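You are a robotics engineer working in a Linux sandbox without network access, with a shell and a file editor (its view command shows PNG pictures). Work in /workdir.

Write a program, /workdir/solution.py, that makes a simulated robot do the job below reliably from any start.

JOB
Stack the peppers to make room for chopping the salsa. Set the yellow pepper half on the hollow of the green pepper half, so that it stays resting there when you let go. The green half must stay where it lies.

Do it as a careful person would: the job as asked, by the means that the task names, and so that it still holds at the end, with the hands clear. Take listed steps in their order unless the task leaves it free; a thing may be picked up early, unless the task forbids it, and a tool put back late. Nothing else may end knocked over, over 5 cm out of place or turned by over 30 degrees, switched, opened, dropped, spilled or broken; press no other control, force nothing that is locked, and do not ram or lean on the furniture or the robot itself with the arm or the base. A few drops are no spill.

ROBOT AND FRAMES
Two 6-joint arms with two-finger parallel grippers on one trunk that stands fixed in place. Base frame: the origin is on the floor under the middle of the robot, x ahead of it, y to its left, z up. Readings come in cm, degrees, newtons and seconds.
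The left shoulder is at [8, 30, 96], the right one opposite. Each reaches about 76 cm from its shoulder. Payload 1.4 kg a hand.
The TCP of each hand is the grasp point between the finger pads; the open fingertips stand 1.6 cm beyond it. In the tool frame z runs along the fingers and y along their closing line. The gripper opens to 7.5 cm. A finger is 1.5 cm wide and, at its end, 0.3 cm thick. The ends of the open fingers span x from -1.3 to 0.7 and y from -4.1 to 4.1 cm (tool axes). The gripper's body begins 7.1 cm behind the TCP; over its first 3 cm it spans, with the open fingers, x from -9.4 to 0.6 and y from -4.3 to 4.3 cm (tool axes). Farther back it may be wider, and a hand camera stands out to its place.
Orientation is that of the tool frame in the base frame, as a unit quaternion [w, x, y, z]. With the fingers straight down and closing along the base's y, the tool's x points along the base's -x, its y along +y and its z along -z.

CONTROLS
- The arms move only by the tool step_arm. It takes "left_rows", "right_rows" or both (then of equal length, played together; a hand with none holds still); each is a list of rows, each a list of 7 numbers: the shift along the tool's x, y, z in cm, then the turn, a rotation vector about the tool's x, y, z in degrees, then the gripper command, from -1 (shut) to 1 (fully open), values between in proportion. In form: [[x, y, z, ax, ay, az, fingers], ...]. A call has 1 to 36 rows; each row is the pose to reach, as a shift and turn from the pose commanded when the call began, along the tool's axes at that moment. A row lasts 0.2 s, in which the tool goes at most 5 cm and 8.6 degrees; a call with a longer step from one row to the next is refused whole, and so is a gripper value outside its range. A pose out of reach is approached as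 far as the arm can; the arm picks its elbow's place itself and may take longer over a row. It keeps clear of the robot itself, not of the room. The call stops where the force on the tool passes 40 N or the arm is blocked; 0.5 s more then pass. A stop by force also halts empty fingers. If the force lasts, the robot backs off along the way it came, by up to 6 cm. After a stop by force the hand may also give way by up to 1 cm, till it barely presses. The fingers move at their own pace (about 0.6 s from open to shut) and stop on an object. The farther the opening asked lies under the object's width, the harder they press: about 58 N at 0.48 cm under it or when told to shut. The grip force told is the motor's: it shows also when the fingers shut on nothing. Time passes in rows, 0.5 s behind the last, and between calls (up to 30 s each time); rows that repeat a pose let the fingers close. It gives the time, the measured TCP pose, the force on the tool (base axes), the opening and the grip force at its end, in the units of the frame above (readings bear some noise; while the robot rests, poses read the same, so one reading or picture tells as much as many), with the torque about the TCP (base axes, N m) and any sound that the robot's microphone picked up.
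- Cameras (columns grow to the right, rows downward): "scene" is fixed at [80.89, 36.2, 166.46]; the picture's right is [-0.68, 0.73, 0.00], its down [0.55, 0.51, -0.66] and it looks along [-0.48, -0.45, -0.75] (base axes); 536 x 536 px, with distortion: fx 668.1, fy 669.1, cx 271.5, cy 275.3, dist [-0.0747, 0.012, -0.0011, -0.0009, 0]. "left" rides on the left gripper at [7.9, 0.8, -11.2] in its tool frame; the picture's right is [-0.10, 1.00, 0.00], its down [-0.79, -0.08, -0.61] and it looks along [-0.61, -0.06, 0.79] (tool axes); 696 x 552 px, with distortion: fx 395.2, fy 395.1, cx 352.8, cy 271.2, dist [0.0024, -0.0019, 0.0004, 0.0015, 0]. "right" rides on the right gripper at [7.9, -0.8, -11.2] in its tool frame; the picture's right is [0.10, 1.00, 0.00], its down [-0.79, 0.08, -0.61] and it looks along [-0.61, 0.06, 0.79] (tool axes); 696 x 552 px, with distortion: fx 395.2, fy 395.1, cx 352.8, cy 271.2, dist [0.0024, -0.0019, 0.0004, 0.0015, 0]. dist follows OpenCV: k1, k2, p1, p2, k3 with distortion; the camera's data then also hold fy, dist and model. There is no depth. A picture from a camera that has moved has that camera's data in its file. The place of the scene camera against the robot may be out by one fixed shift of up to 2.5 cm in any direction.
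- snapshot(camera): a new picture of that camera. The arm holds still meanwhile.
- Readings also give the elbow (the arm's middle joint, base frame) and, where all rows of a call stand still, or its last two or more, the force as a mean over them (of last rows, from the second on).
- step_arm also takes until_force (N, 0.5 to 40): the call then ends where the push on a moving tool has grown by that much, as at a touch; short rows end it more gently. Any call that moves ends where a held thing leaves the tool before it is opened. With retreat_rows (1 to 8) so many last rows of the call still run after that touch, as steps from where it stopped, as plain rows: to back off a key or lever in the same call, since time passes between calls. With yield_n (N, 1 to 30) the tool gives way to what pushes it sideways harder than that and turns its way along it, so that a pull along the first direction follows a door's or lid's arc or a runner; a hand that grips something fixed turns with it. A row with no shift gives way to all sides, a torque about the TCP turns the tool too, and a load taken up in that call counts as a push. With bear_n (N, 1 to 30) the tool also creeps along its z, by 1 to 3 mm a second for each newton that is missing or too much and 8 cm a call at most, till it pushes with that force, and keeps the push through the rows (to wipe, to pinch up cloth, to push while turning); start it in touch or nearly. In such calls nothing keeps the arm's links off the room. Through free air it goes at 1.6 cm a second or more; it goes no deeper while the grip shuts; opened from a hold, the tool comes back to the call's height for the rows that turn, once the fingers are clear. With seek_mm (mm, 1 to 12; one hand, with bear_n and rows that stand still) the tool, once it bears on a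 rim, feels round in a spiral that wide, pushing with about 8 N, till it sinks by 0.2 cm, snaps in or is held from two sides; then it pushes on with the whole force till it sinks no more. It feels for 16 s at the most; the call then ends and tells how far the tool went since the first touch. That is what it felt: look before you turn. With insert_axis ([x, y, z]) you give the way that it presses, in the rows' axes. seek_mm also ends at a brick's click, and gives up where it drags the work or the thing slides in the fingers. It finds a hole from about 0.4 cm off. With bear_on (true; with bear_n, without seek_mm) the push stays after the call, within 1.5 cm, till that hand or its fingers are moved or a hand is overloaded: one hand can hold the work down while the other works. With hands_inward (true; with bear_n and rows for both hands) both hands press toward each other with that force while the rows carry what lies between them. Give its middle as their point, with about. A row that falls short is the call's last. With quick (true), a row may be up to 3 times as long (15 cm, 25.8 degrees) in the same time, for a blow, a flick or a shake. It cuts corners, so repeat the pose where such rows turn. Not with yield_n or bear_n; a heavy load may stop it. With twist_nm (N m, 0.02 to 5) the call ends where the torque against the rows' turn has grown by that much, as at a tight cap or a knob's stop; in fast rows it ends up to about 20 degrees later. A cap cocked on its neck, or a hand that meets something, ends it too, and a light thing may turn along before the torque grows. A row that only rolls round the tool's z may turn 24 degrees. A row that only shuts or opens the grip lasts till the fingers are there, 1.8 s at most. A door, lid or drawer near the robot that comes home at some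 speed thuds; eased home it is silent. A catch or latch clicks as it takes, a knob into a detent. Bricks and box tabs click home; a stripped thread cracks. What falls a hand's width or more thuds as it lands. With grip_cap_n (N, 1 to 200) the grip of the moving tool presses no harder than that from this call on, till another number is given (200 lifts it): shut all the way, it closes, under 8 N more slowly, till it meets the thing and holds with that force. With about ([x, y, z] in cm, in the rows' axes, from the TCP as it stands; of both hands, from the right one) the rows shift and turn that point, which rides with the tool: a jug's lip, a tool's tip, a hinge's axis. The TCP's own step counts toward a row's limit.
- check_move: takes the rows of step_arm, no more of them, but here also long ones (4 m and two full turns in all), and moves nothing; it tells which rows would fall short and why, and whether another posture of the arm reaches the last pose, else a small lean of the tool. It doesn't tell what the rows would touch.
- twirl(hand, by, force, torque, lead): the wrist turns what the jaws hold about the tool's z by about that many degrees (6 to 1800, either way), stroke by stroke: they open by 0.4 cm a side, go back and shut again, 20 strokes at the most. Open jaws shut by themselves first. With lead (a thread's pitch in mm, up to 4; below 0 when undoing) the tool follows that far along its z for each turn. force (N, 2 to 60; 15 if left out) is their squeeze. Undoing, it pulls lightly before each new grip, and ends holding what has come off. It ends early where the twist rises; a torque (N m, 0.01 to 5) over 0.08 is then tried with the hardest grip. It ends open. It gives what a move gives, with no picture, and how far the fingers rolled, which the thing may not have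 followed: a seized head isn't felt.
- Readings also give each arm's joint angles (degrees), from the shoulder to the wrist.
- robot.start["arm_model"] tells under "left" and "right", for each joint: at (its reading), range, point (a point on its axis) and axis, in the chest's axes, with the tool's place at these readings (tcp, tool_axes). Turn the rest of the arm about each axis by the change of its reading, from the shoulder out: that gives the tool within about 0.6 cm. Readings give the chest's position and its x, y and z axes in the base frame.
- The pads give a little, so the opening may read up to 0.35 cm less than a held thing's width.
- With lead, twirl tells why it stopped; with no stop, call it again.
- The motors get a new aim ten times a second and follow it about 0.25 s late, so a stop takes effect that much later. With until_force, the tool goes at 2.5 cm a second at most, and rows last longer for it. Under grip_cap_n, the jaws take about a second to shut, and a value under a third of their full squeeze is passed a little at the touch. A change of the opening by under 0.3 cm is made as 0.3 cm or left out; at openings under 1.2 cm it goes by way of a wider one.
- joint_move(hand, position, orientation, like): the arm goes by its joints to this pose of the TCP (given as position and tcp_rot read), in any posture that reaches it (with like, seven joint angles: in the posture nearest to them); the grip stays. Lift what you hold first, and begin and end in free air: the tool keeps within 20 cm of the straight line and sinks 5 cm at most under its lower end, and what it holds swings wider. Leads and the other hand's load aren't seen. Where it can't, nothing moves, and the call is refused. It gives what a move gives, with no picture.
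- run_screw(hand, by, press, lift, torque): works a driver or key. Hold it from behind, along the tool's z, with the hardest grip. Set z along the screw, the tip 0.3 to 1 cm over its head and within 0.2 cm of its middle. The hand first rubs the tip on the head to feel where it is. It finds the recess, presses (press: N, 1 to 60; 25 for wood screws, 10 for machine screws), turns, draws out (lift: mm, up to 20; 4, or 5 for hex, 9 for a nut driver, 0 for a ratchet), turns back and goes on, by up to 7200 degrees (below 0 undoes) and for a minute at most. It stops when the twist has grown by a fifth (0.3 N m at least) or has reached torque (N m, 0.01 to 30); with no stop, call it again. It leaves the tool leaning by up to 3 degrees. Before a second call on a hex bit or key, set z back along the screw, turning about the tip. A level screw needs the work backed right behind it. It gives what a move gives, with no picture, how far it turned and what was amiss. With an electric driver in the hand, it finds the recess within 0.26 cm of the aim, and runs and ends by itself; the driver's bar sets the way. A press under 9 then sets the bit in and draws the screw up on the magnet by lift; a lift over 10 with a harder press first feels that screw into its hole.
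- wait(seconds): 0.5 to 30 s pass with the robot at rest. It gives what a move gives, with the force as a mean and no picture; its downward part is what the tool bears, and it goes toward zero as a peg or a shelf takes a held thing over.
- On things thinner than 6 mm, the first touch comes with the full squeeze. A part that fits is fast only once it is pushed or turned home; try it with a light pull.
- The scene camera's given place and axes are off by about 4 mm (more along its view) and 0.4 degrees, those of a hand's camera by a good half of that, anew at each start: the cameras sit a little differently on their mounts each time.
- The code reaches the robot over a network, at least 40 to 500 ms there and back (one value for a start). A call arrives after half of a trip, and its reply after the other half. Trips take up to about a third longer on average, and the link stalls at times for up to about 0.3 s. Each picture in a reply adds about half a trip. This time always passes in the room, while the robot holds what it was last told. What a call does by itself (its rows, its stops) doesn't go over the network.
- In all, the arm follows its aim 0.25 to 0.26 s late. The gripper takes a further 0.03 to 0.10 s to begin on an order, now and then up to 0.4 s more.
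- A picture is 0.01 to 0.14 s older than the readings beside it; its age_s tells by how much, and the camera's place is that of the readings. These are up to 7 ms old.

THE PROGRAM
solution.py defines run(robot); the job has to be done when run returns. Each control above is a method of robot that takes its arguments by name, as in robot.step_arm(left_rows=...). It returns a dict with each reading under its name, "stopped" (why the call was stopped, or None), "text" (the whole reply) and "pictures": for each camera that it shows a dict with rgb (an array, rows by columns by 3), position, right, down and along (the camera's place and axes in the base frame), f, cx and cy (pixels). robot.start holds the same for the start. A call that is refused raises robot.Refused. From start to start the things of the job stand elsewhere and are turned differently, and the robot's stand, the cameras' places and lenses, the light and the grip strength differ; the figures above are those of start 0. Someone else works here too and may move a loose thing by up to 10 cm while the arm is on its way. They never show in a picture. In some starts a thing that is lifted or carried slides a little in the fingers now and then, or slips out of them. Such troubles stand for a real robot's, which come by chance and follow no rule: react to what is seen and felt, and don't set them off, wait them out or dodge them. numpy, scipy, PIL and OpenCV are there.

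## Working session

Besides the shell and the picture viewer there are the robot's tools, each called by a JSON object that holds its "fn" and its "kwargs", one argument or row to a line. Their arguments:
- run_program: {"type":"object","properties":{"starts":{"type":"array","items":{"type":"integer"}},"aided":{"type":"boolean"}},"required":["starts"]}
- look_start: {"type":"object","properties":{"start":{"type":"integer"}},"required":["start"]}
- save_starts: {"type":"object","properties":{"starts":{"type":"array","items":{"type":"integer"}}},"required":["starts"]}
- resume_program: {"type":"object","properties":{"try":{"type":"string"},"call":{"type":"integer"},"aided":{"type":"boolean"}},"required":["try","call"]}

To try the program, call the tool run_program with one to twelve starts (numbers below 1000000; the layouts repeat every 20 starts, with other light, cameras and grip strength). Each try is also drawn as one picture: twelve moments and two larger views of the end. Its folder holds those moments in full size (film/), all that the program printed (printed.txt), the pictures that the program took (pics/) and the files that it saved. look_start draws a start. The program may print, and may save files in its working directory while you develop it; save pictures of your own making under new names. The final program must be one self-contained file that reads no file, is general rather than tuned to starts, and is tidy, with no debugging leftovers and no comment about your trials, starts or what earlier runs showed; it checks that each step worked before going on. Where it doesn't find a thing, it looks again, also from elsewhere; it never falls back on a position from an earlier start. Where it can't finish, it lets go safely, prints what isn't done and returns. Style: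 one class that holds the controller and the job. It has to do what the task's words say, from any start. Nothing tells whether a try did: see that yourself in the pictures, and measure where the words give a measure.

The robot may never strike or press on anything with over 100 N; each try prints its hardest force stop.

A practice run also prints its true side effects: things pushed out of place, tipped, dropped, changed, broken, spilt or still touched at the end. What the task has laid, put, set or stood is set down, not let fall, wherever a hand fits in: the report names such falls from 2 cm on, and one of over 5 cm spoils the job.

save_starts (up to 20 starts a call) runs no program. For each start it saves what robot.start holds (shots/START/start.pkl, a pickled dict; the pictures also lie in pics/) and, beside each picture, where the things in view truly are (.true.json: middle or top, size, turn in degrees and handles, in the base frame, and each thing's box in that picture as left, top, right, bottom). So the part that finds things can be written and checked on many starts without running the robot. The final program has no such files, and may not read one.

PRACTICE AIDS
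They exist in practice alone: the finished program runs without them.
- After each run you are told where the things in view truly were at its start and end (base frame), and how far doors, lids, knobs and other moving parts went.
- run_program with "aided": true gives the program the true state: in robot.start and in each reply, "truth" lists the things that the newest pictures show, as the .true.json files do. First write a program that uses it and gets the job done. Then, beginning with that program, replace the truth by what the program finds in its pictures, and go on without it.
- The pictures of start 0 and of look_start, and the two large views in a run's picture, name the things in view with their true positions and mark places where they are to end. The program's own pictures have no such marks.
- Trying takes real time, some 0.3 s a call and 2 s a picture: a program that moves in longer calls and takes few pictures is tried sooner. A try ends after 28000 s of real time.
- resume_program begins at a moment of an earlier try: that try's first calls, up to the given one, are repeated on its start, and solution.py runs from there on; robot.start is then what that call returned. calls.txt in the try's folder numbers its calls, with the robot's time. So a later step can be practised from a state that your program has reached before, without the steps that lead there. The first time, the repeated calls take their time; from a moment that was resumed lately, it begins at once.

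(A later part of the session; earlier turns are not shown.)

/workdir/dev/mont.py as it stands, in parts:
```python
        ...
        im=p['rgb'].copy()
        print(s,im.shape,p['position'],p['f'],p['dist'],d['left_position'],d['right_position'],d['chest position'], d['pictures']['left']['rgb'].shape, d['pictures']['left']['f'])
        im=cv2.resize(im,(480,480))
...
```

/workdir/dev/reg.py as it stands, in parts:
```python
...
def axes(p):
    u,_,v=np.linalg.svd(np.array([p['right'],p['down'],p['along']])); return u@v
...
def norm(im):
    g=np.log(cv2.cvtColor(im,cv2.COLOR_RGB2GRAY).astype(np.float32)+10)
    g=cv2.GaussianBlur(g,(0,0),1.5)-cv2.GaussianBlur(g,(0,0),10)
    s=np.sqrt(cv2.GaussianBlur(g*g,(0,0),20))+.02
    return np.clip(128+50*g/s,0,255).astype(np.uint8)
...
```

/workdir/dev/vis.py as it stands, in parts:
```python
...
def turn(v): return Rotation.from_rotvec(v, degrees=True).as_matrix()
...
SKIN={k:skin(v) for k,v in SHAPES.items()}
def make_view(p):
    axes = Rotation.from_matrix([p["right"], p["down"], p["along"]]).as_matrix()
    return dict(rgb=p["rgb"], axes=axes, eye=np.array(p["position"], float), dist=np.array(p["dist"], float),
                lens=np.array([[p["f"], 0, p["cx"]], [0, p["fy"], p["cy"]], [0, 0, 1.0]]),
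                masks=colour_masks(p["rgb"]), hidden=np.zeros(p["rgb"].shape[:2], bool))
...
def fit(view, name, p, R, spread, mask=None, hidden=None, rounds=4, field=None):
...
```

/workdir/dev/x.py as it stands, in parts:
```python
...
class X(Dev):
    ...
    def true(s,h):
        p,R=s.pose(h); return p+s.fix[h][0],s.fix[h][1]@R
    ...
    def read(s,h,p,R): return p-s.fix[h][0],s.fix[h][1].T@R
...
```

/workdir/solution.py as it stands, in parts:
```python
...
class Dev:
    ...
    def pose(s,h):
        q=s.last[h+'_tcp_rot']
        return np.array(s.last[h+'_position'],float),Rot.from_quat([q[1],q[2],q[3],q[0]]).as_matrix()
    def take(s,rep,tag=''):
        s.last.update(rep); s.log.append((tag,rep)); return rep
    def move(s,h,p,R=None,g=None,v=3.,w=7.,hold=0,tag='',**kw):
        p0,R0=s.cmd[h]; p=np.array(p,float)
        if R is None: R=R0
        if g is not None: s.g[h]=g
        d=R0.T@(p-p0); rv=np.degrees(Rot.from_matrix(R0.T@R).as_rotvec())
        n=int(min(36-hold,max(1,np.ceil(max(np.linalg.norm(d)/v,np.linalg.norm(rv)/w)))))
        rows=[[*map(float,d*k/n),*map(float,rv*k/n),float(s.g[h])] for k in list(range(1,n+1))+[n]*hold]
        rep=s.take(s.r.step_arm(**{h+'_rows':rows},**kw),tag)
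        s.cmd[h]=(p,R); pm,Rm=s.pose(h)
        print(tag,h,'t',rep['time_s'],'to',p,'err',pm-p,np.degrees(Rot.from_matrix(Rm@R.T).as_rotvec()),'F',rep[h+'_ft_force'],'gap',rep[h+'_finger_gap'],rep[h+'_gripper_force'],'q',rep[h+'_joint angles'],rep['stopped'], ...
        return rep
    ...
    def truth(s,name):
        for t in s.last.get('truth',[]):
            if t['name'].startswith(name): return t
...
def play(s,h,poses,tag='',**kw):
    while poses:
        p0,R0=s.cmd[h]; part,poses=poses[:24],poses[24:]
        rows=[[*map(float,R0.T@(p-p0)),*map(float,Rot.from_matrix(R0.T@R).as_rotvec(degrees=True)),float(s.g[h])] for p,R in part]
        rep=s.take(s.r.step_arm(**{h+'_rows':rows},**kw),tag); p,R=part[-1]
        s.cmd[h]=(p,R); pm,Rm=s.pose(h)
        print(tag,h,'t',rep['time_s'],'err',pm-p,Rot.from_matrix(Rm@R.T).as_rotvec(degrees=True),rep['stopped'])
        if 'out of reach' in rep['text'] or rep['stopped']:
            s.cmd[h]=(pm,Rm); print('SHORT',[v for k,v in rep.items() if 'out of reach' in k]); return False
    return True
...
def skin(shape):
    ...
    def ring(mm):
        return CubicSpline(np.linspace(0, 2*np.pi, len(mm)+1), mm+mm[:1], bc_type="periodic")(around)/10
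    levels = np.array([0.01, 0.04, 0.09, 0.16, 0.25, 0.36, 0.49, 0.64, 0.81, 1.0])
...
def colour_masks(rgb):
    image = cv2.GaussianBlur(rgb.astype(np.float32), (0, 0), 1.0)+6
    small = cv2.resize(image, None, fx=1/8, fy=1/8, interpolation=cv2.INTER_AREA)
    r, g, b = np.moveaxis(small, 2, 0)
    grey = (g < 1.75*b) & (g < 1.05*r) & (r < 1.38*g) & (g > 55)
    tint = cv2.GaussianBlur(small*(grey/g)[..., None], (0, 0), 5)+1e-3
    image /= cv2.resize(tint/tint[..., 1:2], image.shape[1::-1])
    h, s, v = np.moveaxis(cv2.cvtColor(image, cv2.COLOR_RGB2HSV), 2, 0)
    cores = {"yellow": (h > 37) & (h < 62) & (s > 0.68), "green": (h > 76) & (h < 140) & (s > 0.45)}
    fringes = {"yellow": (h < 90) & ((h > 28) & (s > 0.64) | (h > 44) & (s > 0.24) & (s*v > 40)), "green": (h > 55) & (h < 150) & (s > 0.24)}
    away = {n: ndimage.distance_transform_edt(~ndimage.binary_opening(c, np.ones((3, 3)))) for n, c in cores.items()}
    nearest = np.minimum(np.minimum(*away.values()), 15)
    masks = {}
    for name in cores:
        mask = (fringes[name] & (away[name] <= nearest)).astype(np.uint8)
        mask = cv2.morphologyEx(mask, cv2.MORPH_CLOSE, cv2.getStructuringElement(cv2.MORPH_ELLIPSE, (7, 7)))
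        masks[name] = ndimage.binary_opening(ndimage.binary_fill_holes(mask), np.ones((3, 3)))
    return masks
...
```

View /workdir/dev/o.png

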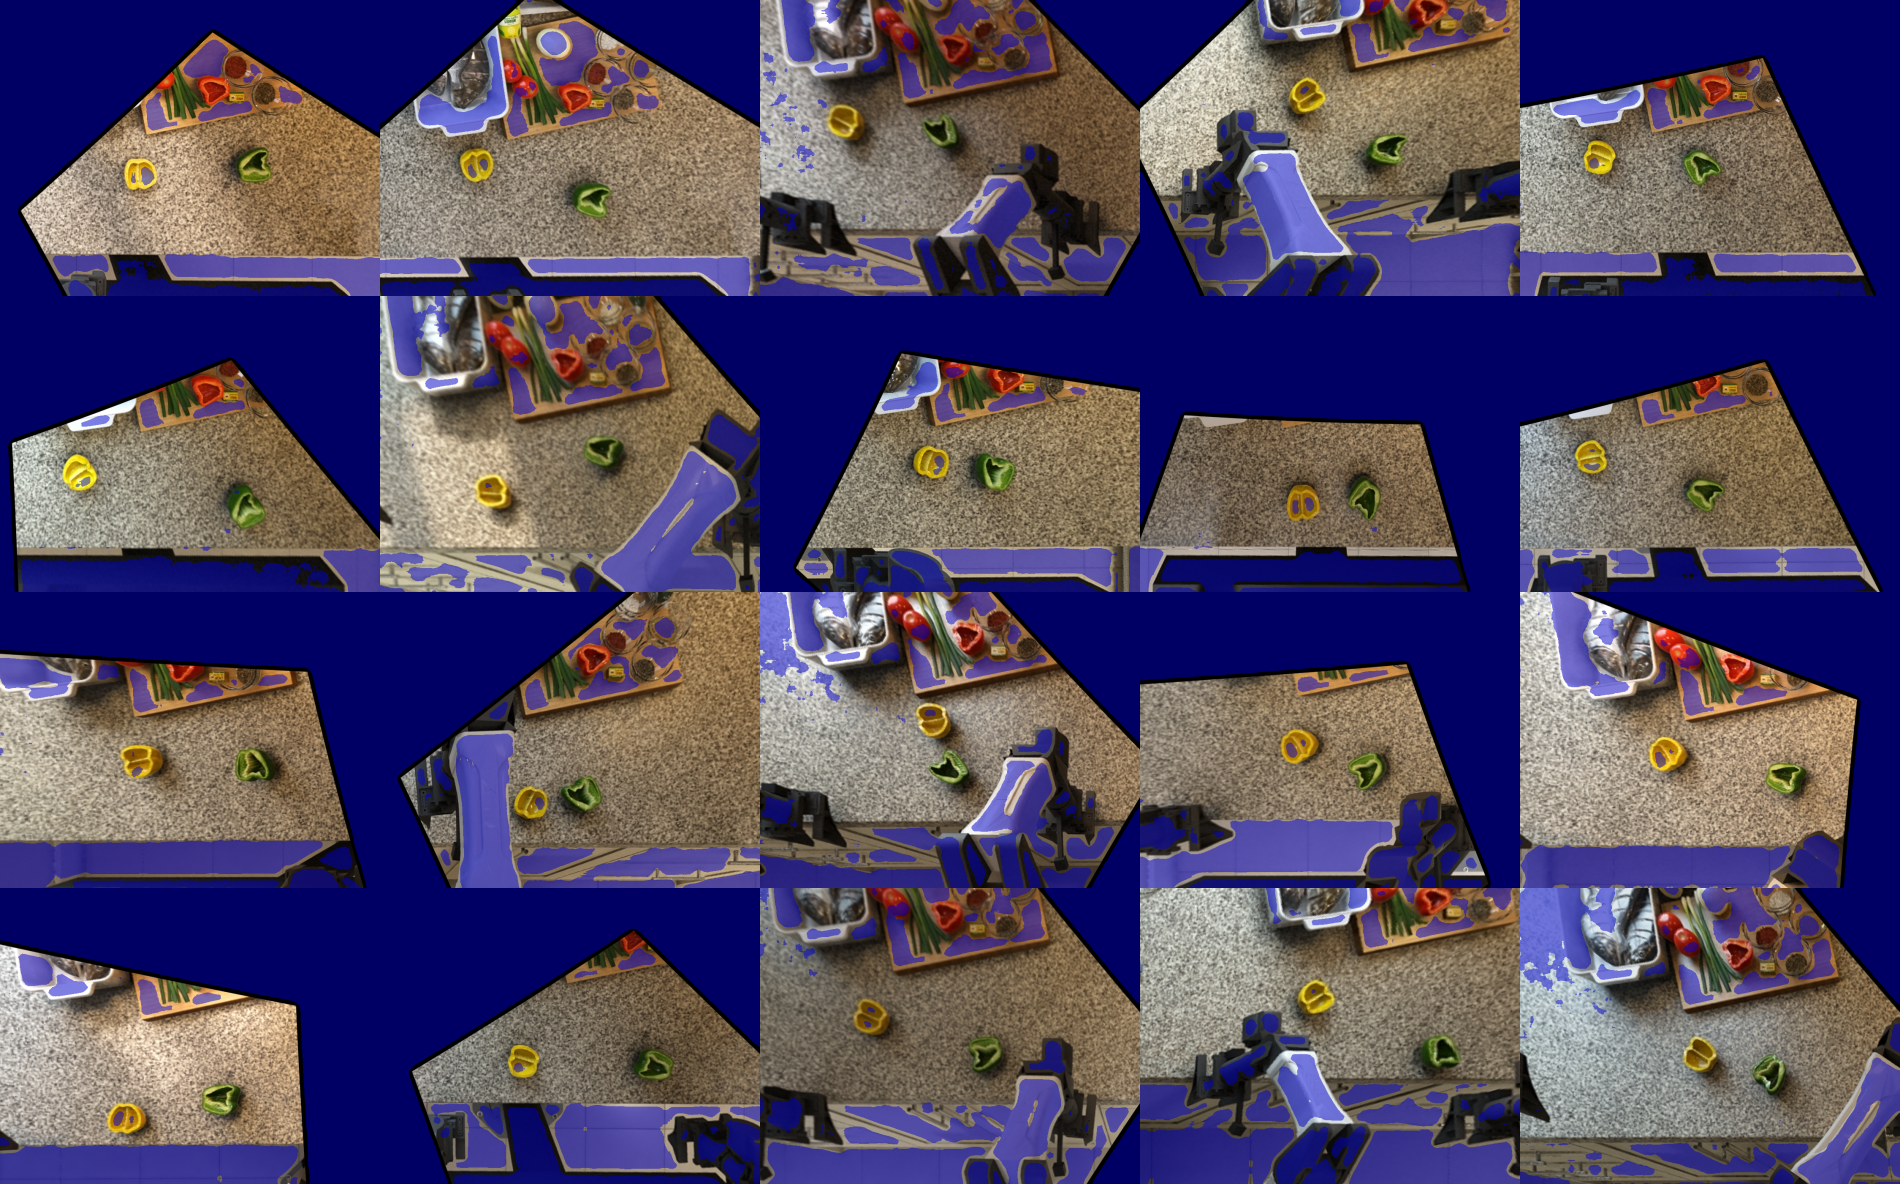

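```bash
cd /workdir && cat > dev/t_size.py <<'E'
import pickle,json,glob
exec(open('dev/vis.py').read())
np.set_printoptions(precision=2,suppress=True)
for n in SKIN:
    P=SKIN[n].reshape(-1,3); print(n,P.min(0),P.max(0),np.ptp(P,axis=0))
# scene camera shift from true centres/boxes
for s in range(20):
    st=pickle.load(open(f'shots/{s}/start.pkl','rb')); v=make_view(st['pictures']['scene'])
    T={t['name']:t for t in json.load(open(glob.glob(f'shots/{s}/pics/*scene.true.json')[0]))['things']}
    e=[];c=[]
    for n in SKIN:
        t=T[n+' pepper half']; p,R,iou,_=fit(v,n,np.array([*t['centre'][:2],90.]),turn([0,0,t['yaw']]),[2,2,0,0,0,3]); p,R,iou,_=fit(v,n,p,R,[2,2,0,0,0,3]); e.append(p[:2]); c.append(t['centre'][:2])
    e=np.array(e);c=np.array(c); print(s,v['eye'],(e-c).ravel(),'scale',round(np.linalg.norm(e[0]-e[1])/np.linalg.norm(c[0]-c[1]),3),round(np.linalg.norm(c[0]-c[1])))
E
python3 dev/t_size.py
```

```text
yellow [-3.48 -3.7   0.02] [3.42 3.62 3.12] [6.89 7.32 3.09]
green [-4.5  -3.44  0.03] [4.42 3.67 3.51] [8.92 7.11 3.48]
0 [ 80.89  36.2  166.46] [-0.42  0.46 -0.68 -0.01] scale 1.017 26
1 [100.58  65.79 176.8 ] [-1.26  0.36 -1.25  0.29] scale 1.002 28
2 [ -0.36 -73.42 181.12] [ 0.37 -1.21  0.35 -0.94] scale 0.988 23
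3 [ 22.97  54.63 155.4 ] [-1.39 -0.08 -1.58 -0.2 ] scale 1.009 22
4 [ 90.54  23.01 169.82] [ 0.29 -1.49  0.1  -1.62] scale 1.006 23
5 [ 97.7   28.92 149.7 ] [ 0.34  1.77 -0.11  1.65] scale 1.005 39
6 [  3.02 -53.03 167.45] [0.41 1.41 0.24 1.22] scale 1.005 27
7 [ 65.79  54.86 155.68] [ 0.29 -0.77  0.4  -0.98] scale 1.013 14
8 [ 99.91   5.35 151.86] [0.61 0.52 0.53 0.45] scale 1.005 14
9 [ 80.14  22.82 174.65] [0.43 0.59 0.33 0.45] scale 1.006 28
10 [ 54.45 -75.84 152.17] [ 1.06  0.    1.03 -0.22] scale 1.009 26
11 [  9.37  43.07 166.38] [0.38 0.86 0.56 0.53] scale 1.031 12
12 [ 12.01 -47.75 160.34] [0.51 1.75 0.62 1.26] scale 1.006 12
13 [ 58.4  -57.43 155.3 ] [0.99 0.28 1.01 0.24] scale 1.002 16
14 [ 30.27 -67.27 165.65] [-0.08 -1.21 -0.24 -1.28] scale 1.003 28
15 [ 32.33 -60.65 168.32] [-1.01 -0.71 -0.85 -0.93] scale 1.011 22
16 [ 80.92  22.84 168.62] [-1.16  0.83 -1.21  0.93] scale 0.997 30
17 [ 13.7  -43.12 164.71] [-0.13  1.89 -0.02  1.74] scale 1.004 27
18 [  7.29 102.93 215.1 ] [ 0.05 -1.77 -0.32 -2.02] scale 1.012 31
19 [  4.98 -45.85 173.1 ] [ 0.8  -0.29  0.83 -0.53] scale 1.014 16
```

```bash
cd /workdir && cat > dev/main.py <<'E'
"""Sets the yellow pepper half on the hollow of the green one.

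The scene picture serves as a map of the speckled counter. Each hand picture is registered to
that map, which tells where the hand truly is, and the halves are found by fitting their outlines.
The yellow half is held softly by its two dimpled ends, the one width that fits the jaws. Where
no arm can do that and reach the green half too, it is first set down or drawn to a better spot.

Lengths are in cm and angles in degrees. Poses are 4x4 matrices, often whole arrays of them.
"""
import itertools

import cv2
import numpy as np
from numpy.linalg import inv, norm
from scipy import ndimage
from scipy.interpolate import CubicSpline
from scipy.optimize import least_squares
from scipy.spatial.transform import Rotation

HANDS = {"left": 1, "right": -1}
UP = np.array([0.0, 0.0, 1.0])
FINGERS_DOWN = np.diag([-1.0, 1.0, -1.0, 1.0])
COUNTER = 90.0
OPEN = 7.5
GRIP_FORCE = 10
# Outline of a finger as its camera sees it: tool x, distance outward from the pad, tool z.
FINGER = np.array([[-7.0, 0, -7.0], [-3.3, 0, -2.2], [-0.55, 0, 1.55], [0.6, 0, 1.5], [0.65, 0.2, 1.45],
                   [0.65, 0.7, -1.25], [0.65, 2.1, -4.6], [0.65, 2.8, -7.0]])
PAD = np.array([-0.3, 0.0, 0.25])
# The halves in mm, at even steps round their upright axis: three radii, and the height of the cut.
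SHAPES = {
    "yellow": dict(
        foot=[24, 25, 25, 24, 23, 22, 23, 26, 26, 25, 28, 27],
        belly=[29, 32, 30, 32, 35, 34, 31, 32, 32, 32, 33, 34, 32, 33, 36, 35, 34, 34, 35, 36, 36, 38, 35, 29],
        rim=[32, 34, 34, 35, 38, 37, 36, 35, 36, 36, 35, 35, 32, 34, 38, 38, 38, 37, 37, 37, 39, 40, 38, 31],
        top=[26, 29, 28, 27, 28, 29, 29, 25, 26, 30, 31, 28]),
    "green": dict(
        foot=[19, 29, 28, 28, 30, 29, 28, 24, 21, 21, 21, 17],
        belly=[32, 45, 45, 38, 34, 30, 27, 26, 34, 39, 38, 37, 42, 34, 28, 27, 27, 29, 30, 31, 32, 33, 29, 27],
        rim=[25, 40, 45, 41, 37, 36, 36, 38, 41, 43, 41, 41, 45, 41, 36, 33, 32, 32, 34, 35, 34, 30, 25, 19],
        top=[34, 33, 32, 33, 34, 33, 30, 32, 34, 35, 34, 31]),
}
HOLLOW = np.array([0.15, 0.35, 2.9])  # where the yellow half's foot rests, in the green half's frame
CARRY_HEIGHT = 4.5
# How far a fit may shift and turn a half, along and about the half's own axes.
LYING = (2, 2, 0, 0, 0, 20)
STEADY = (0.4, 0.4, 0, 0, 0, 3)
LOOSE = (2, 2, 1.5, 12, 12, 20)
HELD = (0.15, 0.5, 0.7, 10, 2, 2)


def pose(shift=(0, 0, 0), yaw=0, pitch=0, roll=0):
    angles = np.stack(np.broadcast_arrays(yaw, pitch, roll), -1)
    turns = Rotation.from_euler("ZYX", angles.reshape(-1, 3), degrees=True).as_matrix()
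    result = np.zeros(np.broadcast_shapes(np.shape(shift)[:-1], angles.shape[:-1]) + (4, 4))
    result[..., :3, :3] = turns.reshape(angles.shape + (3,))
    result[..., :3, 3] = shift
    result[..., 3, 3] = 1
    return result


def place(frame):
    return frame[..., :3, 3]


def apply(frame, points):
    return points @ frame[:3, :3].T + frame[:3, 3]


def angles(frame):
    return Rotation.from_matrix(frame[..., :3, :3]).as_euler("ZYX", degrees=True)


def rotvec(frame):
    return Rotation.from_matrix(frame[..., :3, :3]).as_rotvec(degrees=True)


def tilt(frame):
    return np.degrees(np.arccos(np.clip(frame[2, 2], -1, 1)))


def bearing(vector):
    return np.degrees(np.arctan2(vector[..., 1], vector[..., 0]))


def apart(a, b):
    return norm((a - b)[..., :2], axis=-1)


def changed(frame, before, after):
    """The frame, shifted as far and turned about its own origin as much as from before to after."""
    result = after @ inv(before) @ frame
    result[..., :3, 3] = place(frame) + place(after) - place(before)
    return result


class PepperStacker:
    def __init__(self, robot):
        self.robot = robot
        self.state = dict(robot.start)
        self.chest = np.array(robot.start["chest position"], float)
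        self.sent = {hand: self.reading(hand) for hand in HANDS}
        self.opening = dict.fromkeys(HANDS, OPEN)
        self.sighted = {hand: (np.eye(4), np.eye(4)) for hand in HANDS}  # last read and true pose
        self.mount = {hand: inv(self.sent[hand]) @ self.camera_pose(robot.start["pictures"][hand])
                      for hand in HANDS}
        self.calibrated = set()
        self.skins = {name: self.skin(shape) for name, shape in SHAPES.items()}
        self.halves = {}
        self.held = None  # the yellow half in the frame of the tool that holds it
        self.map = None

    # ---- arms ----

    def reading(self, hand):
        result = pose(self.state[hand + "_position"])
        result[:3, :3] = Rotation.from_quat(np.roll(self.state[hand + "_tcp_rot"], -1)).as_matrix()
        return result

    def tool(self, hand):
        """Where the tool truly is: its reading, put right by what its camera last saw."""
        return changed(self.reading(hand), *self.sighted[hand])

    def as_read(self, hand, tools):
        return changed(tools, *self.sighted[hand][::-1])

    def shoulder(self, hand):
        return self.chest + [6, 30 * HANDS[hand], 0]

    def slack(self, hand, read):
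        """How far the arm stays from its limits in these poses: 0 at a limit, 1 with room to adjust."""
        def dot(a, b):
            return (a * b).sum(-1)

        x, z = read[..., :3, 0], read[..., :3, 2]
        wrist = place(read) - 16.64 * z - 4.4 * x - self.shoulder(hand)
        out = wrist * [1, 1, 0] / norm(wrist[..., :2], axis=-1, keepdims=True)
        side = np.cross(UP, out)
        link = z - dot(z, side)[..., None] * side
        link /= norm(link, axis=-1, keepdims=True)
        ahead, above = dot(wrist - 7.39 * link, out) - 2, (wrist - 7.39 * link)[..., 2]
        span, upper, fore = np.hypot(ahead, above), 26.4, 25.23
        bend = np.arccos(np.clip((span ** 2 - upper ** 2 - fore ** 2) / (2 * upper * fore), -1, 1))
        forearm = np.arctan2(ahead, above) + np.arctan2(upper * np.sin(bend), fore + upper * np.cos(bend))
        pitch = np.degrees(np.arctan2(dot(link, out), link[..., 2])) % 360 - np.degrees(forearm) - 13.76
        sway = np.degrees(np.arcsin(np.clip(dot(z, side), -1, 1)))
        roll = np.degrees(np.arccos(np.clip(dot(x, np.cross(side, link)), -1, 1)))
        return np.min([(upper + fore - span) / 2, (span - 18) / 3, ahead / 5, (88 - abs(pitch)) / 6,
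                       (88 - abs(sway)) / 10, (118 - roll) / 7], axis=0)

    def play(self, hand, path, **options):
        """Runs through poses of the readings' frame, one to a row."""
        fingers = 2 * self.opening[hand] / OPEN - 1
        for first in range(0, len(path), 24):
            part = path[first:first + 24]
            steps = inv(self.sent[hand]) @ part
            rows = np.c_[place(steps), rotvec(steps), np.full(len(part), fingers)].tolist()
            reply = self.robot.step_arm(**{hand + "_rows": rows}, **options)
            self.state.update(reply)
            self.sent[hand] = part[-1]
            if reply["stopped"] or "out of reach" in reply["text"]:
                self.sent[hand] = self.reading(hand)
                raise RuntimeError(f"the {hand} arm stopped short: {reply['stopped'] or 'out of reach'}")

    def travel(self, hand, end, pace):
        """Goes straight to a pose of the readings' frame, turning the way that the joints allow best."""
        start = self.sent[hand]
        first, last = angles(start @ FINGERS_DOWN), angles(end @ FINGERS_DOWN)
        turn = (last - first + 180) % 360 - 180
        share = np.linspace(0, 1, 400)[:, None]
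        line = place(start) + share * (place(end) - place(start))
        paths = [pose(line, *(first + timing * (turn + [extra, 0, 0])).T) @ FINGERS_DOWN
                 for timing in (share, 1 - (1 - share) ** 3, share ** 3) for extra in (0, 360, -360)]
        path = max(paths, key=lambda way: min(0.5, self.slack(hand, way[8:]).min().round(2)))
        if self.slack(hand, path[8:]).min() < 0:
            raise RuntimeError(f"the {hand} arm cannot reach that far")
        steps = inv(path[:-1]) @ path[1:]
        length = np.cumsum(np.maximum(norm(place(steps), axis=1) / pace, norm(rotvec(steps), axis=1) / 6.5))
        eased = np.sin(np.linspace(0, np.pi / 2, int(1.6 * length[-1]) + 2)[1:]) ** 2
        self.play(hand, path[np.minimum(1 + np.searchsorted(length, eased * length[-1]), len(path) - 1)])

    def go(self, hand, tool, pace=3.5):
        self.travel(hand, self.as_read(hand, tool), pace)

    def settle(self, hand, tool, within=(0.3, 0.3, 0.3)):
        """Works the tool to a near pose against the joints' friction, without ever pushing hard."""
        for _ in range(4):
            if self.is_at(hand, tool, within):
                break
            aim = changed(self.sent[hand], self.tool(hand), tool)
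            lead = place(aim) - place(self.as_read(hand, tool))
            aim[:3, 3] -= lead - np.clip(lead, -1.6, 1.6)
            self.travel(hand, aim, 1.2)

    def is_at(self, hand, tool, within):
        """Is the tool that near the pose along the closing line, across it and in height?"""
        now, closing = self.tool(hand), tool[:3, 1]
        error = np.array([closing, np.cross(closing, UP), UP]) @ (place(now) - place(tool))
        return (abs(error) < within).all() and norm(rotvec(inv(now) @ tool)) < 3.5

    def set_fingers(self, hand, opening):
        self.opening[hand] = opening
        self.play(hand, np.array([self.sent[hand]] * 4), grip_cap_n=200 if opening else GRIP_FORCE)

    def withdraw(self):
        """Takes both hands up and out to their sides, clear of the counter and of the scene camera."""
        for hand, side in HANDS.items():
            home = pose(self.shoulder(hand) + [18, 17 * side, 8], 43 * side) @ FINGERS_DOWN
            if norm(place(self.sent[hand]) - place(home)) > 4:
                rise = min(8, COUNTER + 7 - place(self.sent[hand])[2])
                if rise > 1:
                    self.travel(hand, pose(rise * UP) @ self.sent[hand], 2.5)
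                self.opening[hand] = OPEN
                self.travel(hand, home, 3.5)

    # ---- pictures ----

    @staticmethod
    def camera_pose(picture):
        result = pose(picture["position"])
        result[:3, :3] = Rotation.from_matrix([picture["right"], picture["down"], picture["along"]]).as_matrix().T
        return result

    @staticmethod
    def project(view, points):
        local = apply(inv(view["pose"]), points)
        flat = local[..., :2] / np.maximum(local[..., 2:], 0.5)
        r2 = np.minimum((flat ** 2).sum(-1, keepdims=True), 2)
        k1, k2, p1, p2 = view["dist"][:4]
        flat = flat * (1 + k1 * r2 + k2 * r2 ** 2 + 2 * (flat @ [p2, p1])[..., None]) + r2 * [p2, p1]
        return flat * view["lens"].diagonal()[:2] + view["lens"][:2, 2]

    @staticmethod
    def point_at(view, pixel, height):
        flat = cv2.undistortPoints(np.array([[pixel]], float), view["lens"], view["dist"])
        ray, eye = view["pose"][:3, :3] @ np.append(flat, 1), place(view["pose"])
        return eye + ray * (height - eye[2]) / min(ray[2], -0.05)

    @staticmethod
    def paint(view, outlines):
        mask = np.zeros(view["rgb"].shape[:2], np.uint8)
        for outline in outlines:
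            cv2.fillPoly(mask, [np.int32(np.round(outline * 8))], 1, shift=3)
        return mask > 0

    @staticmethod
    def sample(image, pixels, order=1, **border):
        return ndimage.map_coordinates(image, [pixels[..., 1], pixels[..., 0]], order=order, **border)

    @staticmethod
    def colour_masks(rgb):
        """Yellow and green patches, once the light's tint is taken from the grey things around them."""
        image = cv2.GaussianBlur(rgb.astype(np.float32), (0, 0), 1.0) + 6
        small = cv2.resize(image, None, fx=1 / 8, fy=1 / 8, interpolation=cv2.INTER_AREA)
        r, g, b = np.moveaxis(small, 2, 0)
        grey = (g < 1.75 * b) & (g < 1.05 * r) & (r < 1.38 * g) & (g > 55)
        tint = cv2.GaussianBlur(small * (grey / g)[..., None], (0, 0), 5) + 1e-3
        image /= cv2.resize(tint / tint[..., 1:2], image.shape[1::-1])
        h, s, v = np.moveaxis(cv2.cvtColor(image, cv2.COLOR_RGB2HSV), 2, 0)
        cores = {"yellow": (h > 37) & (h < 62) & (s > 0.68), "green": (h > 76) & (h < 140) & (s > 0.45)}
        fringes = {"yellow": (h < 90) & ((h > 28) & (s > 0.64) | (h > 44) & (s > 0.24) & (s * v > 40)),
                   "green": (h > 55) & (h < 150) & (s > 0.24)}
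        box, disc = np.ones((3, 3)), cv2.getStructuringElement(cv2.MORPH_ELLIPSE, (7, 7))
        away = {name: ndimage.distance_transform_edt(~ndimage.binary_opening(core, box))
                for name, core in cores.items()}
        nearest = np.minimum(np.minimum(*away.values()), 15)
        masks = {}
        for name, fringe in fringes.items():
            mask = cv2.morphologyEx(np.uint8(fringe & (away[name] <= nearest)), cv2.MORPH_CLOSE, disc)
            masks[name] = ndimage.binary_opening(ndimage.binary_fill_holes(mask), box)
        return masks

    def look(self, camera):
        """Takes a picture. A hand's picture also brings the true place of that hand up to date."""
        picture = self.robot.snapshot(camera=camera)["pictures"][camera]
        rgb = picture["rgb"]
        view = dict(rgb=rgb, pose=self.camera_pose(picture), dist=np.array(picture["dist"], float),
                    lens=np.array([[picture["f"], 0, picture["cx"]], [0, picture["fy"], picture["cy"]], [0, 0, 1]]),
                    shade=np.log(rgb.mean(2, dtype=np.float32) + 10), hidden=np.zeros(rgb.shape[:2], bool))
        if camera in HANDS:
            self.see_fingers(camera, view)
            view["pose"] = self.tool(camera) @ self.mount[camera]
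            if self.register(view, place(self.tool(camera))):
                self.sighted[camera] = self.reading(camera), view["pose"] @ inv(self.mount[camera])
        masks = self.colour_masks(rgb)
        covered = {"yellow": ndimage.binary_erosion(masks["green"], iterations=4),
                   "green": ndimage.binary_dilation(masks["yellow"], iterations=4)}
        for name, mask in masks.items():
            distance = ndimage.distance_transform_edt(~mask) - ndimage.distance_transform_edt(mask)
            view[name] = dict(blobs=ndimage.label(mask)[0], distance=distance, hidden=view["hidden"] | covered[name])
        return view

    def see_fingers(self, hand, view):
        """Finds once from the fingers' dark outline how the camera sits, and marks what they hide."""
        gap = self.state[hand + "_finger_gap"]
        fingers = np.array([(FINGER + [0, gap / 2, 0]) * [1, side, 1] for side in (-1, 1)])
        view["pose"] = self.mount[hand]
        if hand not in self.calibrated and gap > OPEN - 0.3:
            corners, share = fingers[:, 1:-1, None], np.linspace(0, 1, 14, endpoint=False)[:, None]
            points = corners[:, :-1] * (1 - share) + corners[:, 1:] * share
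            edges = np.diff(self.project(view, corners), axis=1)
            outward = edges[..., ::-1] * [1.5, -1.5] / norm(edges, axis=-1, keepdims=True)
            outward[0] *= -1
            shade, shift = cv2.GaussianBlur(view["shade"], (0, 0), 1), np.zeros(3)
            grid = np.array(list(itertools.product(range(-6, 7), repeat=3))) * [1, 1, 2] @ view["pose"][:3, :3].T
            for step in (0.1, 0.025):
                shifts = shift + step * grid
                pixels = self.project(view, points + shifts[:, None, None, None])
                contrast = self.sample(shade, pixels + outward) - self.sample(shade, pixels - outward)
                scores = np.clip(contrast, -0.5, 0.5).mean((1, 2, 3))
                shift = shifts[scores.argmax()]
            if scores.max() > 0.3:
                self.calibrated.add(hand)
                view["pose"] = self.mount[hand] = pose(-shift) @ self.mount[hand]
        body = np.array([[0.6, -9, -5.6], [0.6, 9, -5.6], [-6, 9, -11], [-6, -9, -11]])
        outlines = [self.project(view, part) for part in (*fingers, body)]
        view["hidden"] = ndimage.binary_dilation(self.paint(view, outlines), iterations=4)

    def from_above(self, view, xs, ys):
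        """For each point of a grid on the counter, its pixel in the view."""
        return self.project(view, np.stack(np.broadcast_arrays(xs[:, None], ys, COUNTER), -1))

    def speckles(self, view, centre):
        """Landmarks in the counter's pattern round a point: their places and what they look like."""
        step, half = 0.07, 18
        grid = np.arange(-half, half, step)
        pixels = self.from_above(view, centre[0] + grid, centre[1] + grid)
        image = self.sample(view["shade"], pixels, mode="nearest")
        image = cv2.GaussianBlur(image, (0, 0), 1.3) - cv2.GaussianBlur(image, (0, 0), 9)
        image /= np.sqrt(cv2.GaussianBlur(image ** 2, (0, 0), 18)) + 0.02
        seen = self.sample(np.uint8(~view["hidden"]), pixels, order=0)
        keys, looks = cv2.SIFT_create().detectAndCompute(np.uint8(np.clip(128 + 50 * image, 0, 255)), seen)
        spots = np.array([key.pt[::-1] for key in keys]).reshape(-1, 2) * step - half + centre[:2]
        return np.c_[spots, np.full(len(spots), COUNTER)], looks

    def register(self, view, centre):
        """Puts a hand camera's pose right by matching the counter's pattern to the map."""
        (mapped, map_looks), (seen, looks) = self.speckles(self.map, centre), self.speckles(view, centre)
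        if min(len(mapped), len(seen)) < 30:
            return False
        pairs = np.array([(best.trainIdx, best.queryIdx) for best, second
                          in cv2.BFMatcher().knnMatch(looks, map_looks, k=2) if best.distance < 0.85 * second.distance],
                         int).reshape(-1, 2)
        mapped, seen = mapped[pairs[:, 0]], seen[pairs[:, 1]]
        near = apart(mapped, seen) < 8
        if near.sum() < 25:
            return False
        mapped, seen = mapped[near], seen[near]
        agree = cv2.findHomography(seen[:, :2], mapped[:, :2], cv2.RANSAC, 0.15)[1].ravel() > 0
        if agree.sum() < 25:
            return False
        guess = inv(view["pose"])
        _, turn, shift = cv2.solvePnP(mapped[agree], self.project(view, seen[agree]), view["lens"], view["dist"],
                                      cv2.Rodrigues(guess[:3, :3])[0], guess[:3, 3:].copy(), True)
        found = pose(shift.ravel())
        found[:3, :3] = cv2.Rodrigues(turn)[0]
        change = found @ view["pose"]
        view["landmarks"] = agree.sum()
        if norm(place(change)) > 7 or norm(rotvec(change)) > 14:
            return False
        view["pose"] = inv(found)
        return True

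    def room(self, points, unseen):
        """How far the counter is bare round these points. What the map does not show counts as `unseen`."""
        step, origin = 0.1, self.chest[:2] + [15, -60]
        pixels = self.from_above(self.map, origin[0] + step * np.arange(800), origin[1] + step * np.arange(1200))
        seen = self.sample(np.ones(self.map["shade"].shape), pixels, order=0) > 0
        colour = np.dstack([self.sample(plane, pixels, mode="nearest") for plane in self.map["rgb"].transpose(2, 0, 1)])
        shade = np.log(colour.mean(2) + 10)
        grain = abs(cv2.GaussianBlur(shade, (0, 0), 1.3) - cv2.GaussianBlur(shade, (0, 0), 4))
        grain = cv2.medianBlur(np.uint8(np.clip(2000 * grain, 0, 255)), 21)
        tone = np.log(cv2.medianBlur(colour, 15) + 10.0)
        tone -= tone.mean(2, keepdims=True)
        speckled = seen & (grain > 0.25 * np.percentile(grain[seen], 80))
        bare = speckled & (norm(tone - np.median(tone[speckled], axis=0), axis=2) < 0.3)
        yellow = self.paint(self.map, self.project(self.map, apply(self.halves["yellow"], self.skins["yellow"])))
        bare |= self.sample(np.uint8(ndimage.binary_dilation(yellow, iterations=12)), pixels, order=0) > 0
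        bare = ndimage.binary_closing(np.where(seen, bare, unseen), iterations=3)
        return self.sample(ndimage.distance_transform_edt(bare) * step, (points[..., :2] - origin)[..., ::-1] / step)

    # ---- the halves ----

    @staticmethod
    def skin(shape):
        """Rings of points on a half's outside, from its foot at the origin up to its rim."""
        around = np.radians(np.arange(0, 360, 5))
        rings = {name: CubicSpline(np.linspace(0, 2 * np.pi, len(mm) + 1), mm + mm[:1], bc_type="periodic")(around) / 10
                 for name, mm in shape.items()}
        levels = np.linspace(0.1, 1, 10)
        radii = CubicSpline(np.sqrt([0, 0.15, 0.6, 1]), [0 * around, rings["foot"], rings["belly"], rings["rim"]])(levels)
        return np.stack([radii * np.cos(around), radii * np.sin(around), levels[:, None] ** 2 * rings["top"]], -1)

    def fit(self, views, name, guess, spread):
        """The pose near a guess at which a half's outline best follows its patch in the views."""
        skin, free, middle = self.skins[name], np.flatnonzero(spread), pose(2 * UP)

        def posed(x):
            change = np.zeros(6)
            change[free] = x * np.take(spread, free)
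            return guess @ middle @ pose(change[:3], *change[:2:-1]) @ inv(middle)

        def misses(x, edges, tolerance):
            frame, terms = posed(x), [x]
            for view, edge in edges:
                pixels = self.project(view, apply(frame, edge))
                pixel_size = norm(place(frame) - place(view["pose"])) / view["lens"][0, 0]
                miss = (self.sample(view[name]["distance"], pixels, mode="nearest") + 1) * pixel_size / tolerance
                terms.append(np.sign(miss) * np.sqrt(np.log1p(miss ** 2) / len(edge)) * 70 * tolerance)
            return np.concatenate(terms)

        x = np.zeros(len(free))
        for tolerance in (0.6, 0.25, 0.1):
            edges = []
            for view in views:
                pixels = self.project(view, apply(posed(x), skin))
                inner = cv2.erode(np.uint8(self.paint(view, pixels)), np.ones((3, 3))) | view[name]["hidden"]
                edge = skin[self.sample(inner, pixels, order=0, cval=1) == 0]
                if len(edge) >= 15:
                    edges.append((view, edge))
            x = least_squares(misses, x, max_nfev=8, ftol=1e-3, args=(edges, tolerance)).x
        return posed(x)

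    def match(self, views, name, frame):
        """How well a half at this pose covers its patch, in the worst view that shows it; 0 if none does."""
        scores = []
        for view in views:
            pixels, layer = self.project(view, apply(frame, self.skins[name])), view[name]
            if (self.sample(np.uint8(~layer["hidden"]), pixels, order=0) > 0).mean() > 0.2:
                model = self.paint(view, pixels)
                patch = np.isin(layer["blobs"], layer["blobs"][model]) & (layer["blobs"] > 0)
                patch &= cv2.dilate(np.uint8(model), np.ones((41, 41))) > 0
                scores.append((model & patch)[~layer["hidden"]].sum() / (model | patch)[~layer["hidden"]].sum())
        return min(scores, default=0)

    def track(self, views, name, spread):
        """Refines a half's pose; tells whether it is still about where it was."""
        if name not in self.halves:
            return False
        frame = self.fit(views, name, self.halves[name], spread)
        if self.match(views, name, frame) < 0.85:
            return False
        self.halves[name] = frame
        return True

    def search(self, views, name, spread):
        """Tries a half at every turn on each patch of its colour and size that lies within reach."""
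        found = []
        for view in views:
            blobs = view[name]["blobs"]
            for label in range(1, blobs.max() + 1):
                foot = self.point_at(view, ndimage.center_of_mass(blobs == label)[::-1], COUNTER + 2) - 2 * UP
                if min(apart(foot, self.shoulder(hand)) for hand in HANDS) > 76:
                    continue
                size = self.paint(view, self.project(view, self.skins[name] + foot)).sum()
                if 0.35 * size < (blobs == label).sum() < 1.7 * size:
                    found += [self.fit(views, name, pose(foot, yaw), spread) for yaw in range(0, 360, 30)]
            scores = [self.match(views, name, frame) for frame in found]
            if max(scores, default=0) > 0.82:
                self.halves[name] = found[np.argmax(scores)]
                return True
        return False

    def peek(self, point):
        """A picture of a point on the counter from above, taken by the nearer hand."""
        hand = min(HANDS, key=lambda name: apart(point, self.shoulder(name)))
        out = point - self.shoulder(hand)
        short = np.arange(4, 50)[:, None] * out * [1, 1, 0] / norm(out[:2])
        tools = pose(point - short + 13 * UP, bearing(out), -30) @ FINGERS_DOWN
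        self.go(hand, tools[np.argmax(self.slack(hand, self.as_read(hand, tools)) > 0.5)])
        view = self.look(hand)
        self.withdraw()
        return view

    def survey(self, views):
        """Finds both halves with the hands out of the way, and looks from elsewhere if need be."""
        self.withdraw()
        self.map = self.look("scene")
        lookouts = [place(frame) * [1, 1, 0] + COUNTER * UP for frame in self.halves.values()]
        lookouts += [np.array([self.chest[0] + 55, y, COUNTER]) for y in (12, -12, 35, -35)]
        while True:
            views, found = [*views, self.map], []
            for name in ("green", "yellow"):
                spread = LOOSE if name == "yellow" and len(views) > 1 else LYING
                found.append(self.track(views, name, spread) or self.search(views, name, spread))
            if all(found):
                yellow, green = self.halves["yellow"], self.halves["green"]
                if place(yellow)[2] < COUNTER + 0.8 and tilt(yellow) < 15:
                    flat = pose([*place(yellow)[:2], COUNTER], angles(yellow)[0])
                    self.halves["yellow"] = self.fit(views, "yellow", flat, LYING)
                if len(views) > 1 or apart(place(yellow), place(green)) > 9:
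                    return
                lookouts.insert(0, place(green))
            if not lookouts:
                raise RuntimeError("the pepper halves are not both to be seen")
            views = [self.peek(lookouts.pop(0))]

    def hollow(self):
        return apply(self.halves["green"], HOLLOW)

    def is_stacked(self):
        yellow = self.halves["yellow"]
        return (apart(apply(yellow, UP), self.hollow()) < 1.5 and tilt(yellow) < 25
                and place(yellow)[2] > COUNTER + 1.7)

    # ---- planning ----

    @staticmethod
    def grips():
        """Ways to hold the yellow half by its ends, as tools in its frame, and how awkward each is."""
        side, skew, slant, lean = np.array(list(itertools.product(
            (90, -90), (0, -6, 6), (0, -8, 8), range(15, 46, 5))), float).T
        height = (2.4 + abs(slant) / 40)[:, None] * UP
        tools = pose(height, side + skew, 0, slant) @ pose(pitch=-lean) @ FINGERS_DOWN @ pose(-PAD)
        return tools, abs(skew) / 4 + abs(slant) / 3 + ((lean - 20) / 15) ** 2

    def hooks(self):
        """Ways to straddle the yellow half's wall away from its rib, as tools in its frame."""
        rim, tools = self.skins["yellow"][-1], []
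        for index, side, lean in itertools.product([*range(12, 29, 2), *range(46, 61, 2)], (90, -90), (25, 32, 40)):
            heading = bearing(np.cross(UP, rim[index + 4] - rim[index - 4]))
            wall = pose(rim[index], heading) @ pose([0.5, 0, -0.7], pitch=-lean)
            tools.append(wall @ FINGERS_DOWN @ pose(yaw=side) @ pose([0.3, 0, -0.55]))
        return np.array(tools)

    @staticmethod
    def raised(tools, up, back=0):
        result = tools.copy()
        result[..., :3, 3] += up * UP - back * tools[..., :3, 2]
        return result

    def strain(self, hand, tools, up=3, back=5):
        """The cost of reaching these poses and of backing off from them; endless where that fails."""
        read = self.as_read(hand, tools)
        slack = np.minimum(self.slack(hand, read), self.slack(hand, self.raised(read, up, back)) + 0.2)
        return np.where(slack > 0.6, np.maximum(0, 1.8 - slack) ** 2 * 1.5, np.inf)

    def plan(self, busy=None):
        """The next move: its hand, its kind, the tool in the yellow half's frame, and where the half goes."""
        yellow, (grips, awkward) = self.halves["yellow"], self.grips()
        here, yaw = place(yellow), angles(yellow)[0]
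        spots = np.array([[here[0] + x, here[1] + y, COUNTER] for x in range(-18, 10, 3) for y in range(-24, 25, 3)])
        spots = spots[(self.room(spots, False) > 5) & (apart(spots, self.hollow()) > 12)]
        spots = spots[np.argsort(apart(spots, here))[:90]]
        rests = pose(np.r_[[here], spots][:, None], yaw + np.arange(0, 360, 20))
        rests[0, 0] = yellow
        tools = rests[:, :, None] @ grips
        cameras = tools[..., :3, :3] @ place(self.mount["left"]) + place(tools)
        on_counter = cameras[..., 0] > place(rests)[..., 0].min()
        near = (apart(cameras, self.hollow()) < 9) | on_counter & (self.room(cameras, True) < 3)
        blocked = np.where(near & (cameras[..., 2] < COUNTER + 7.5), np.inf, 0)
        # Costs by hand, spot, turn of the half and grip; the first spot and turn are the present ones.
        hold = np.array([self.strain(hand, tools) + blocked + awkward for hand in HANDS])
        goals = pose(self.hollow(), np.arange(0, 360, 10))[:, None] @ grips
        finish = np.array([self.strain(hand, goals, 2, 3).min(0) for hand in HANDS])
        direct = hold + finish[:, None, None]
        onward = hold + (direct.min((0, 3)) + 4 + apart(place(rests), here) / 15)[:, :, None]
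        onward[:, 0] = np.inf
        relay = hold + onward.min((1, 2), keepdims=True)
        prospect = np.minimum(direct, relay)[:, :, 0].min((0, 2))
        hooks = self.hooks()
        pull = (here - place(rests[1:, 0])) / (apart(here, place(rests[1:, 0]))[:, None] + 1e-6)
        headings = (yellow @ hooks)[:, :3, 2] * [1, 1, 0]
        in_line = pull @ (headings / norm(headings, axis=1, keepdims=True)).T
        way_free = self.room(np.array([(here + spots) / 2, (here + 3 * spots) / 4]), False).min(0) > 4.5
        effort = np.where((in_line > 0.8) & way_free[:, None], 10 * (1 - in_line), np.inf)
        effort += (prospect[1:] + 6 + apart(spots, here) / 5)[:, None]
        options = []
        for n, hand in enumerate(HANDS):
            change = 0 if busy in (None, hand) else 2
            g = direct[n, 0, 0].argmin()
            options.append((direct[n, 0, 0, g] + change, hand, "stack", grips[g], None))
            g = relay[n, 0, 0].argmin()
            rest = rests[np.unravel_index(onward[n, ..., g].argmin(), rests.shape[:2])]
            options.append((relay[n, 0, 0, g] + change, hand, "shift", grips[g], rest))
            if len(spots):
                draw = effort + self.strain(hand, yellow @ hooks) + self.strain(hand, rests[1:, :1] @ hooks)
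                s, g = np.unravel_index(draw.argmin(), draw.shape)
                options.append((draw[s, g] + change, hand, "draw", hooks[g], rests[s + 1, 0]))
        cost, *move = min(options, key=lambda option: option[0])
        if not np.isfinite(cost):
            raise RuntimeError("the pepper halves are out of reach")
        return move

    # ---- the job ----

    def line_up(self, hand, grip, up, back, within):
        """Brings the tool to a pose by the yellow half, watching that the half stays where it is."""
        for _ in range(4):
            self.settle(hand, self.raised(self.halves["yellow"] @ grip, up, back), 0.7 * np.array(within))
            if not self.track([self.look(hand)], "yellow", STEADY):
                raise RuntimeError("the yellow half has moved")
            if self.is_at(hand, self.raised(self.halves["yellow"] @ grip, up, back), within):
                return
        raise RuntimeError("the fingers do not line up with the yellow half")

    def approach(self):
        """Chooses the next move and brings its hand over the yellow half."""
        hand, _, grip, _ = self.plan()
        for _ in range(3):
            self.go(hand, self.raised(self.halves["yellow"] @ grip, 3, 5))
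            views = [self.look(hand)]
            on_counter = place(self.halves["yellow"])[2] < COUNTER + 0.1
            if not (self.search(views, "yellow", LYING) if on_counter else self.track(views, "yellow", STEADY)):
                raise RuntimeError("the yellow half has moved")
            chosen, kind, grip, rest = self.plan(hand)
            if chosen != hand:
                self.withdraw()
                hand = chosen
            elif apart(place(self.tool(hand)), place(self.raised(self.halves["yellow"] @ grip, 3, 5))) < 3 \
                    and norm(rotvec(inv(self.tool(hand)) @ self.halves["yellow"] @ grip)) < 20:
                return hand, kind, grip, rest
        raise RuntimeError("no hand gets over the yellow half")

    def draw(self, hand, hook, rest):
        """Slides the yellow half along the counter, with its wall loosely between the fingers."""
        self.set_fingers(hand, 2.3)
        self.line_up(hand, hook, 0, 3, (0.25, 0.5, 0.6))
        self.line_up(hand, hook, 0, 0, (0.4, 0.6, 0.5))
        self.set_fingers(hand, 1.45)
        self.go(hand, self.raised(rest @ hook, 0.4), 1.2)
        self.halves["yellow"] = rest
        self.set_fingers(hand, 2.3)
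        self.go(hand, self.raised(self.tool(hand), 1.5, 6), 1.5)

    def pick(self, hand, grip):
        self.line_up(hand, grip, 3, 0, (0.17, 0.5, 0.7))
        self.line_up(hand, grip, 0, 0, (0.45, 0.6, 0.45))
        self.set_fingers(hand, 0)
        self.held = inv(self.tool(hand)) @ self.halves["yellow"]
        self.watch(hand)

    def watch(self, hand):
        """Checks that the hand still holds the yellow half, and sees how it sits in the fingers."""
        view = self.look(hand)
        self.halves["yellow"] = self.tool(hand) @ self.held
        if not (5.3 < self.state[hand + "_finger_gap"] < 7.2 and self.track([view], "yellow", HELD)):
            raise RuntimeError("the yellow half is not in the fingers")
        self.held = inv(self.tool(hand)) @ self.halves["yellow"]
        return view

    def holding_at(self, hand, foot, yaw=0):
        """The tool, turned by yaw from how it stands, that holds the yellow half upright over a foot point."""
        tool = pose(yaw=yaw) @ self.tool(hand)
        tool[:3, 3] += foot + 2 * UP - apply(tool @ self.held, 2 * UP)
        return tool

    def lift(self, hand):
        """Brings the held half to the height at which it just clears the green one."""
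        foot = np.append(apply(self.halves["yellow"], 2 * UP)[:2], COUNTER + CARRY_HEIGHT)
        self.settle(hand, self.holding_at(hand, foot), (1, 1, 0.35))
        return self.watch(hand)

    def find_green(self, view):
        """Looks for the green half past the held one, and then with the scene camera."""
        if self.track([view], "green", LYING):
            return
        scene = [self.look("scene")]
        if not (self.track(scene, "green", LYING) or self.search(scene, "green", LYING)
                or self.search([view], "green", LYING)):
            raise RuntimeError("the green half is not to be seen")

    def stack(self, hand):
        """Carries the held half over the green one and lowers it onto the hollow."""
        for _ in range(4):
            over = np.append(self.hollow()[:2], COUNTER + CARRY_HEIGHT)
            yaws = np.arange(-180, 180, 10)
            tools = np.array([self.holding_at(hand, over, yaw) for yaw in yaws])
            costs = self.strain(hand, self.raised(tools, -1.5), 2, 3) + abs(yaws) / 200
            if not np.isfinite(costs.min()):
                raise RuntimeError("the green half is out of this hand's reach")
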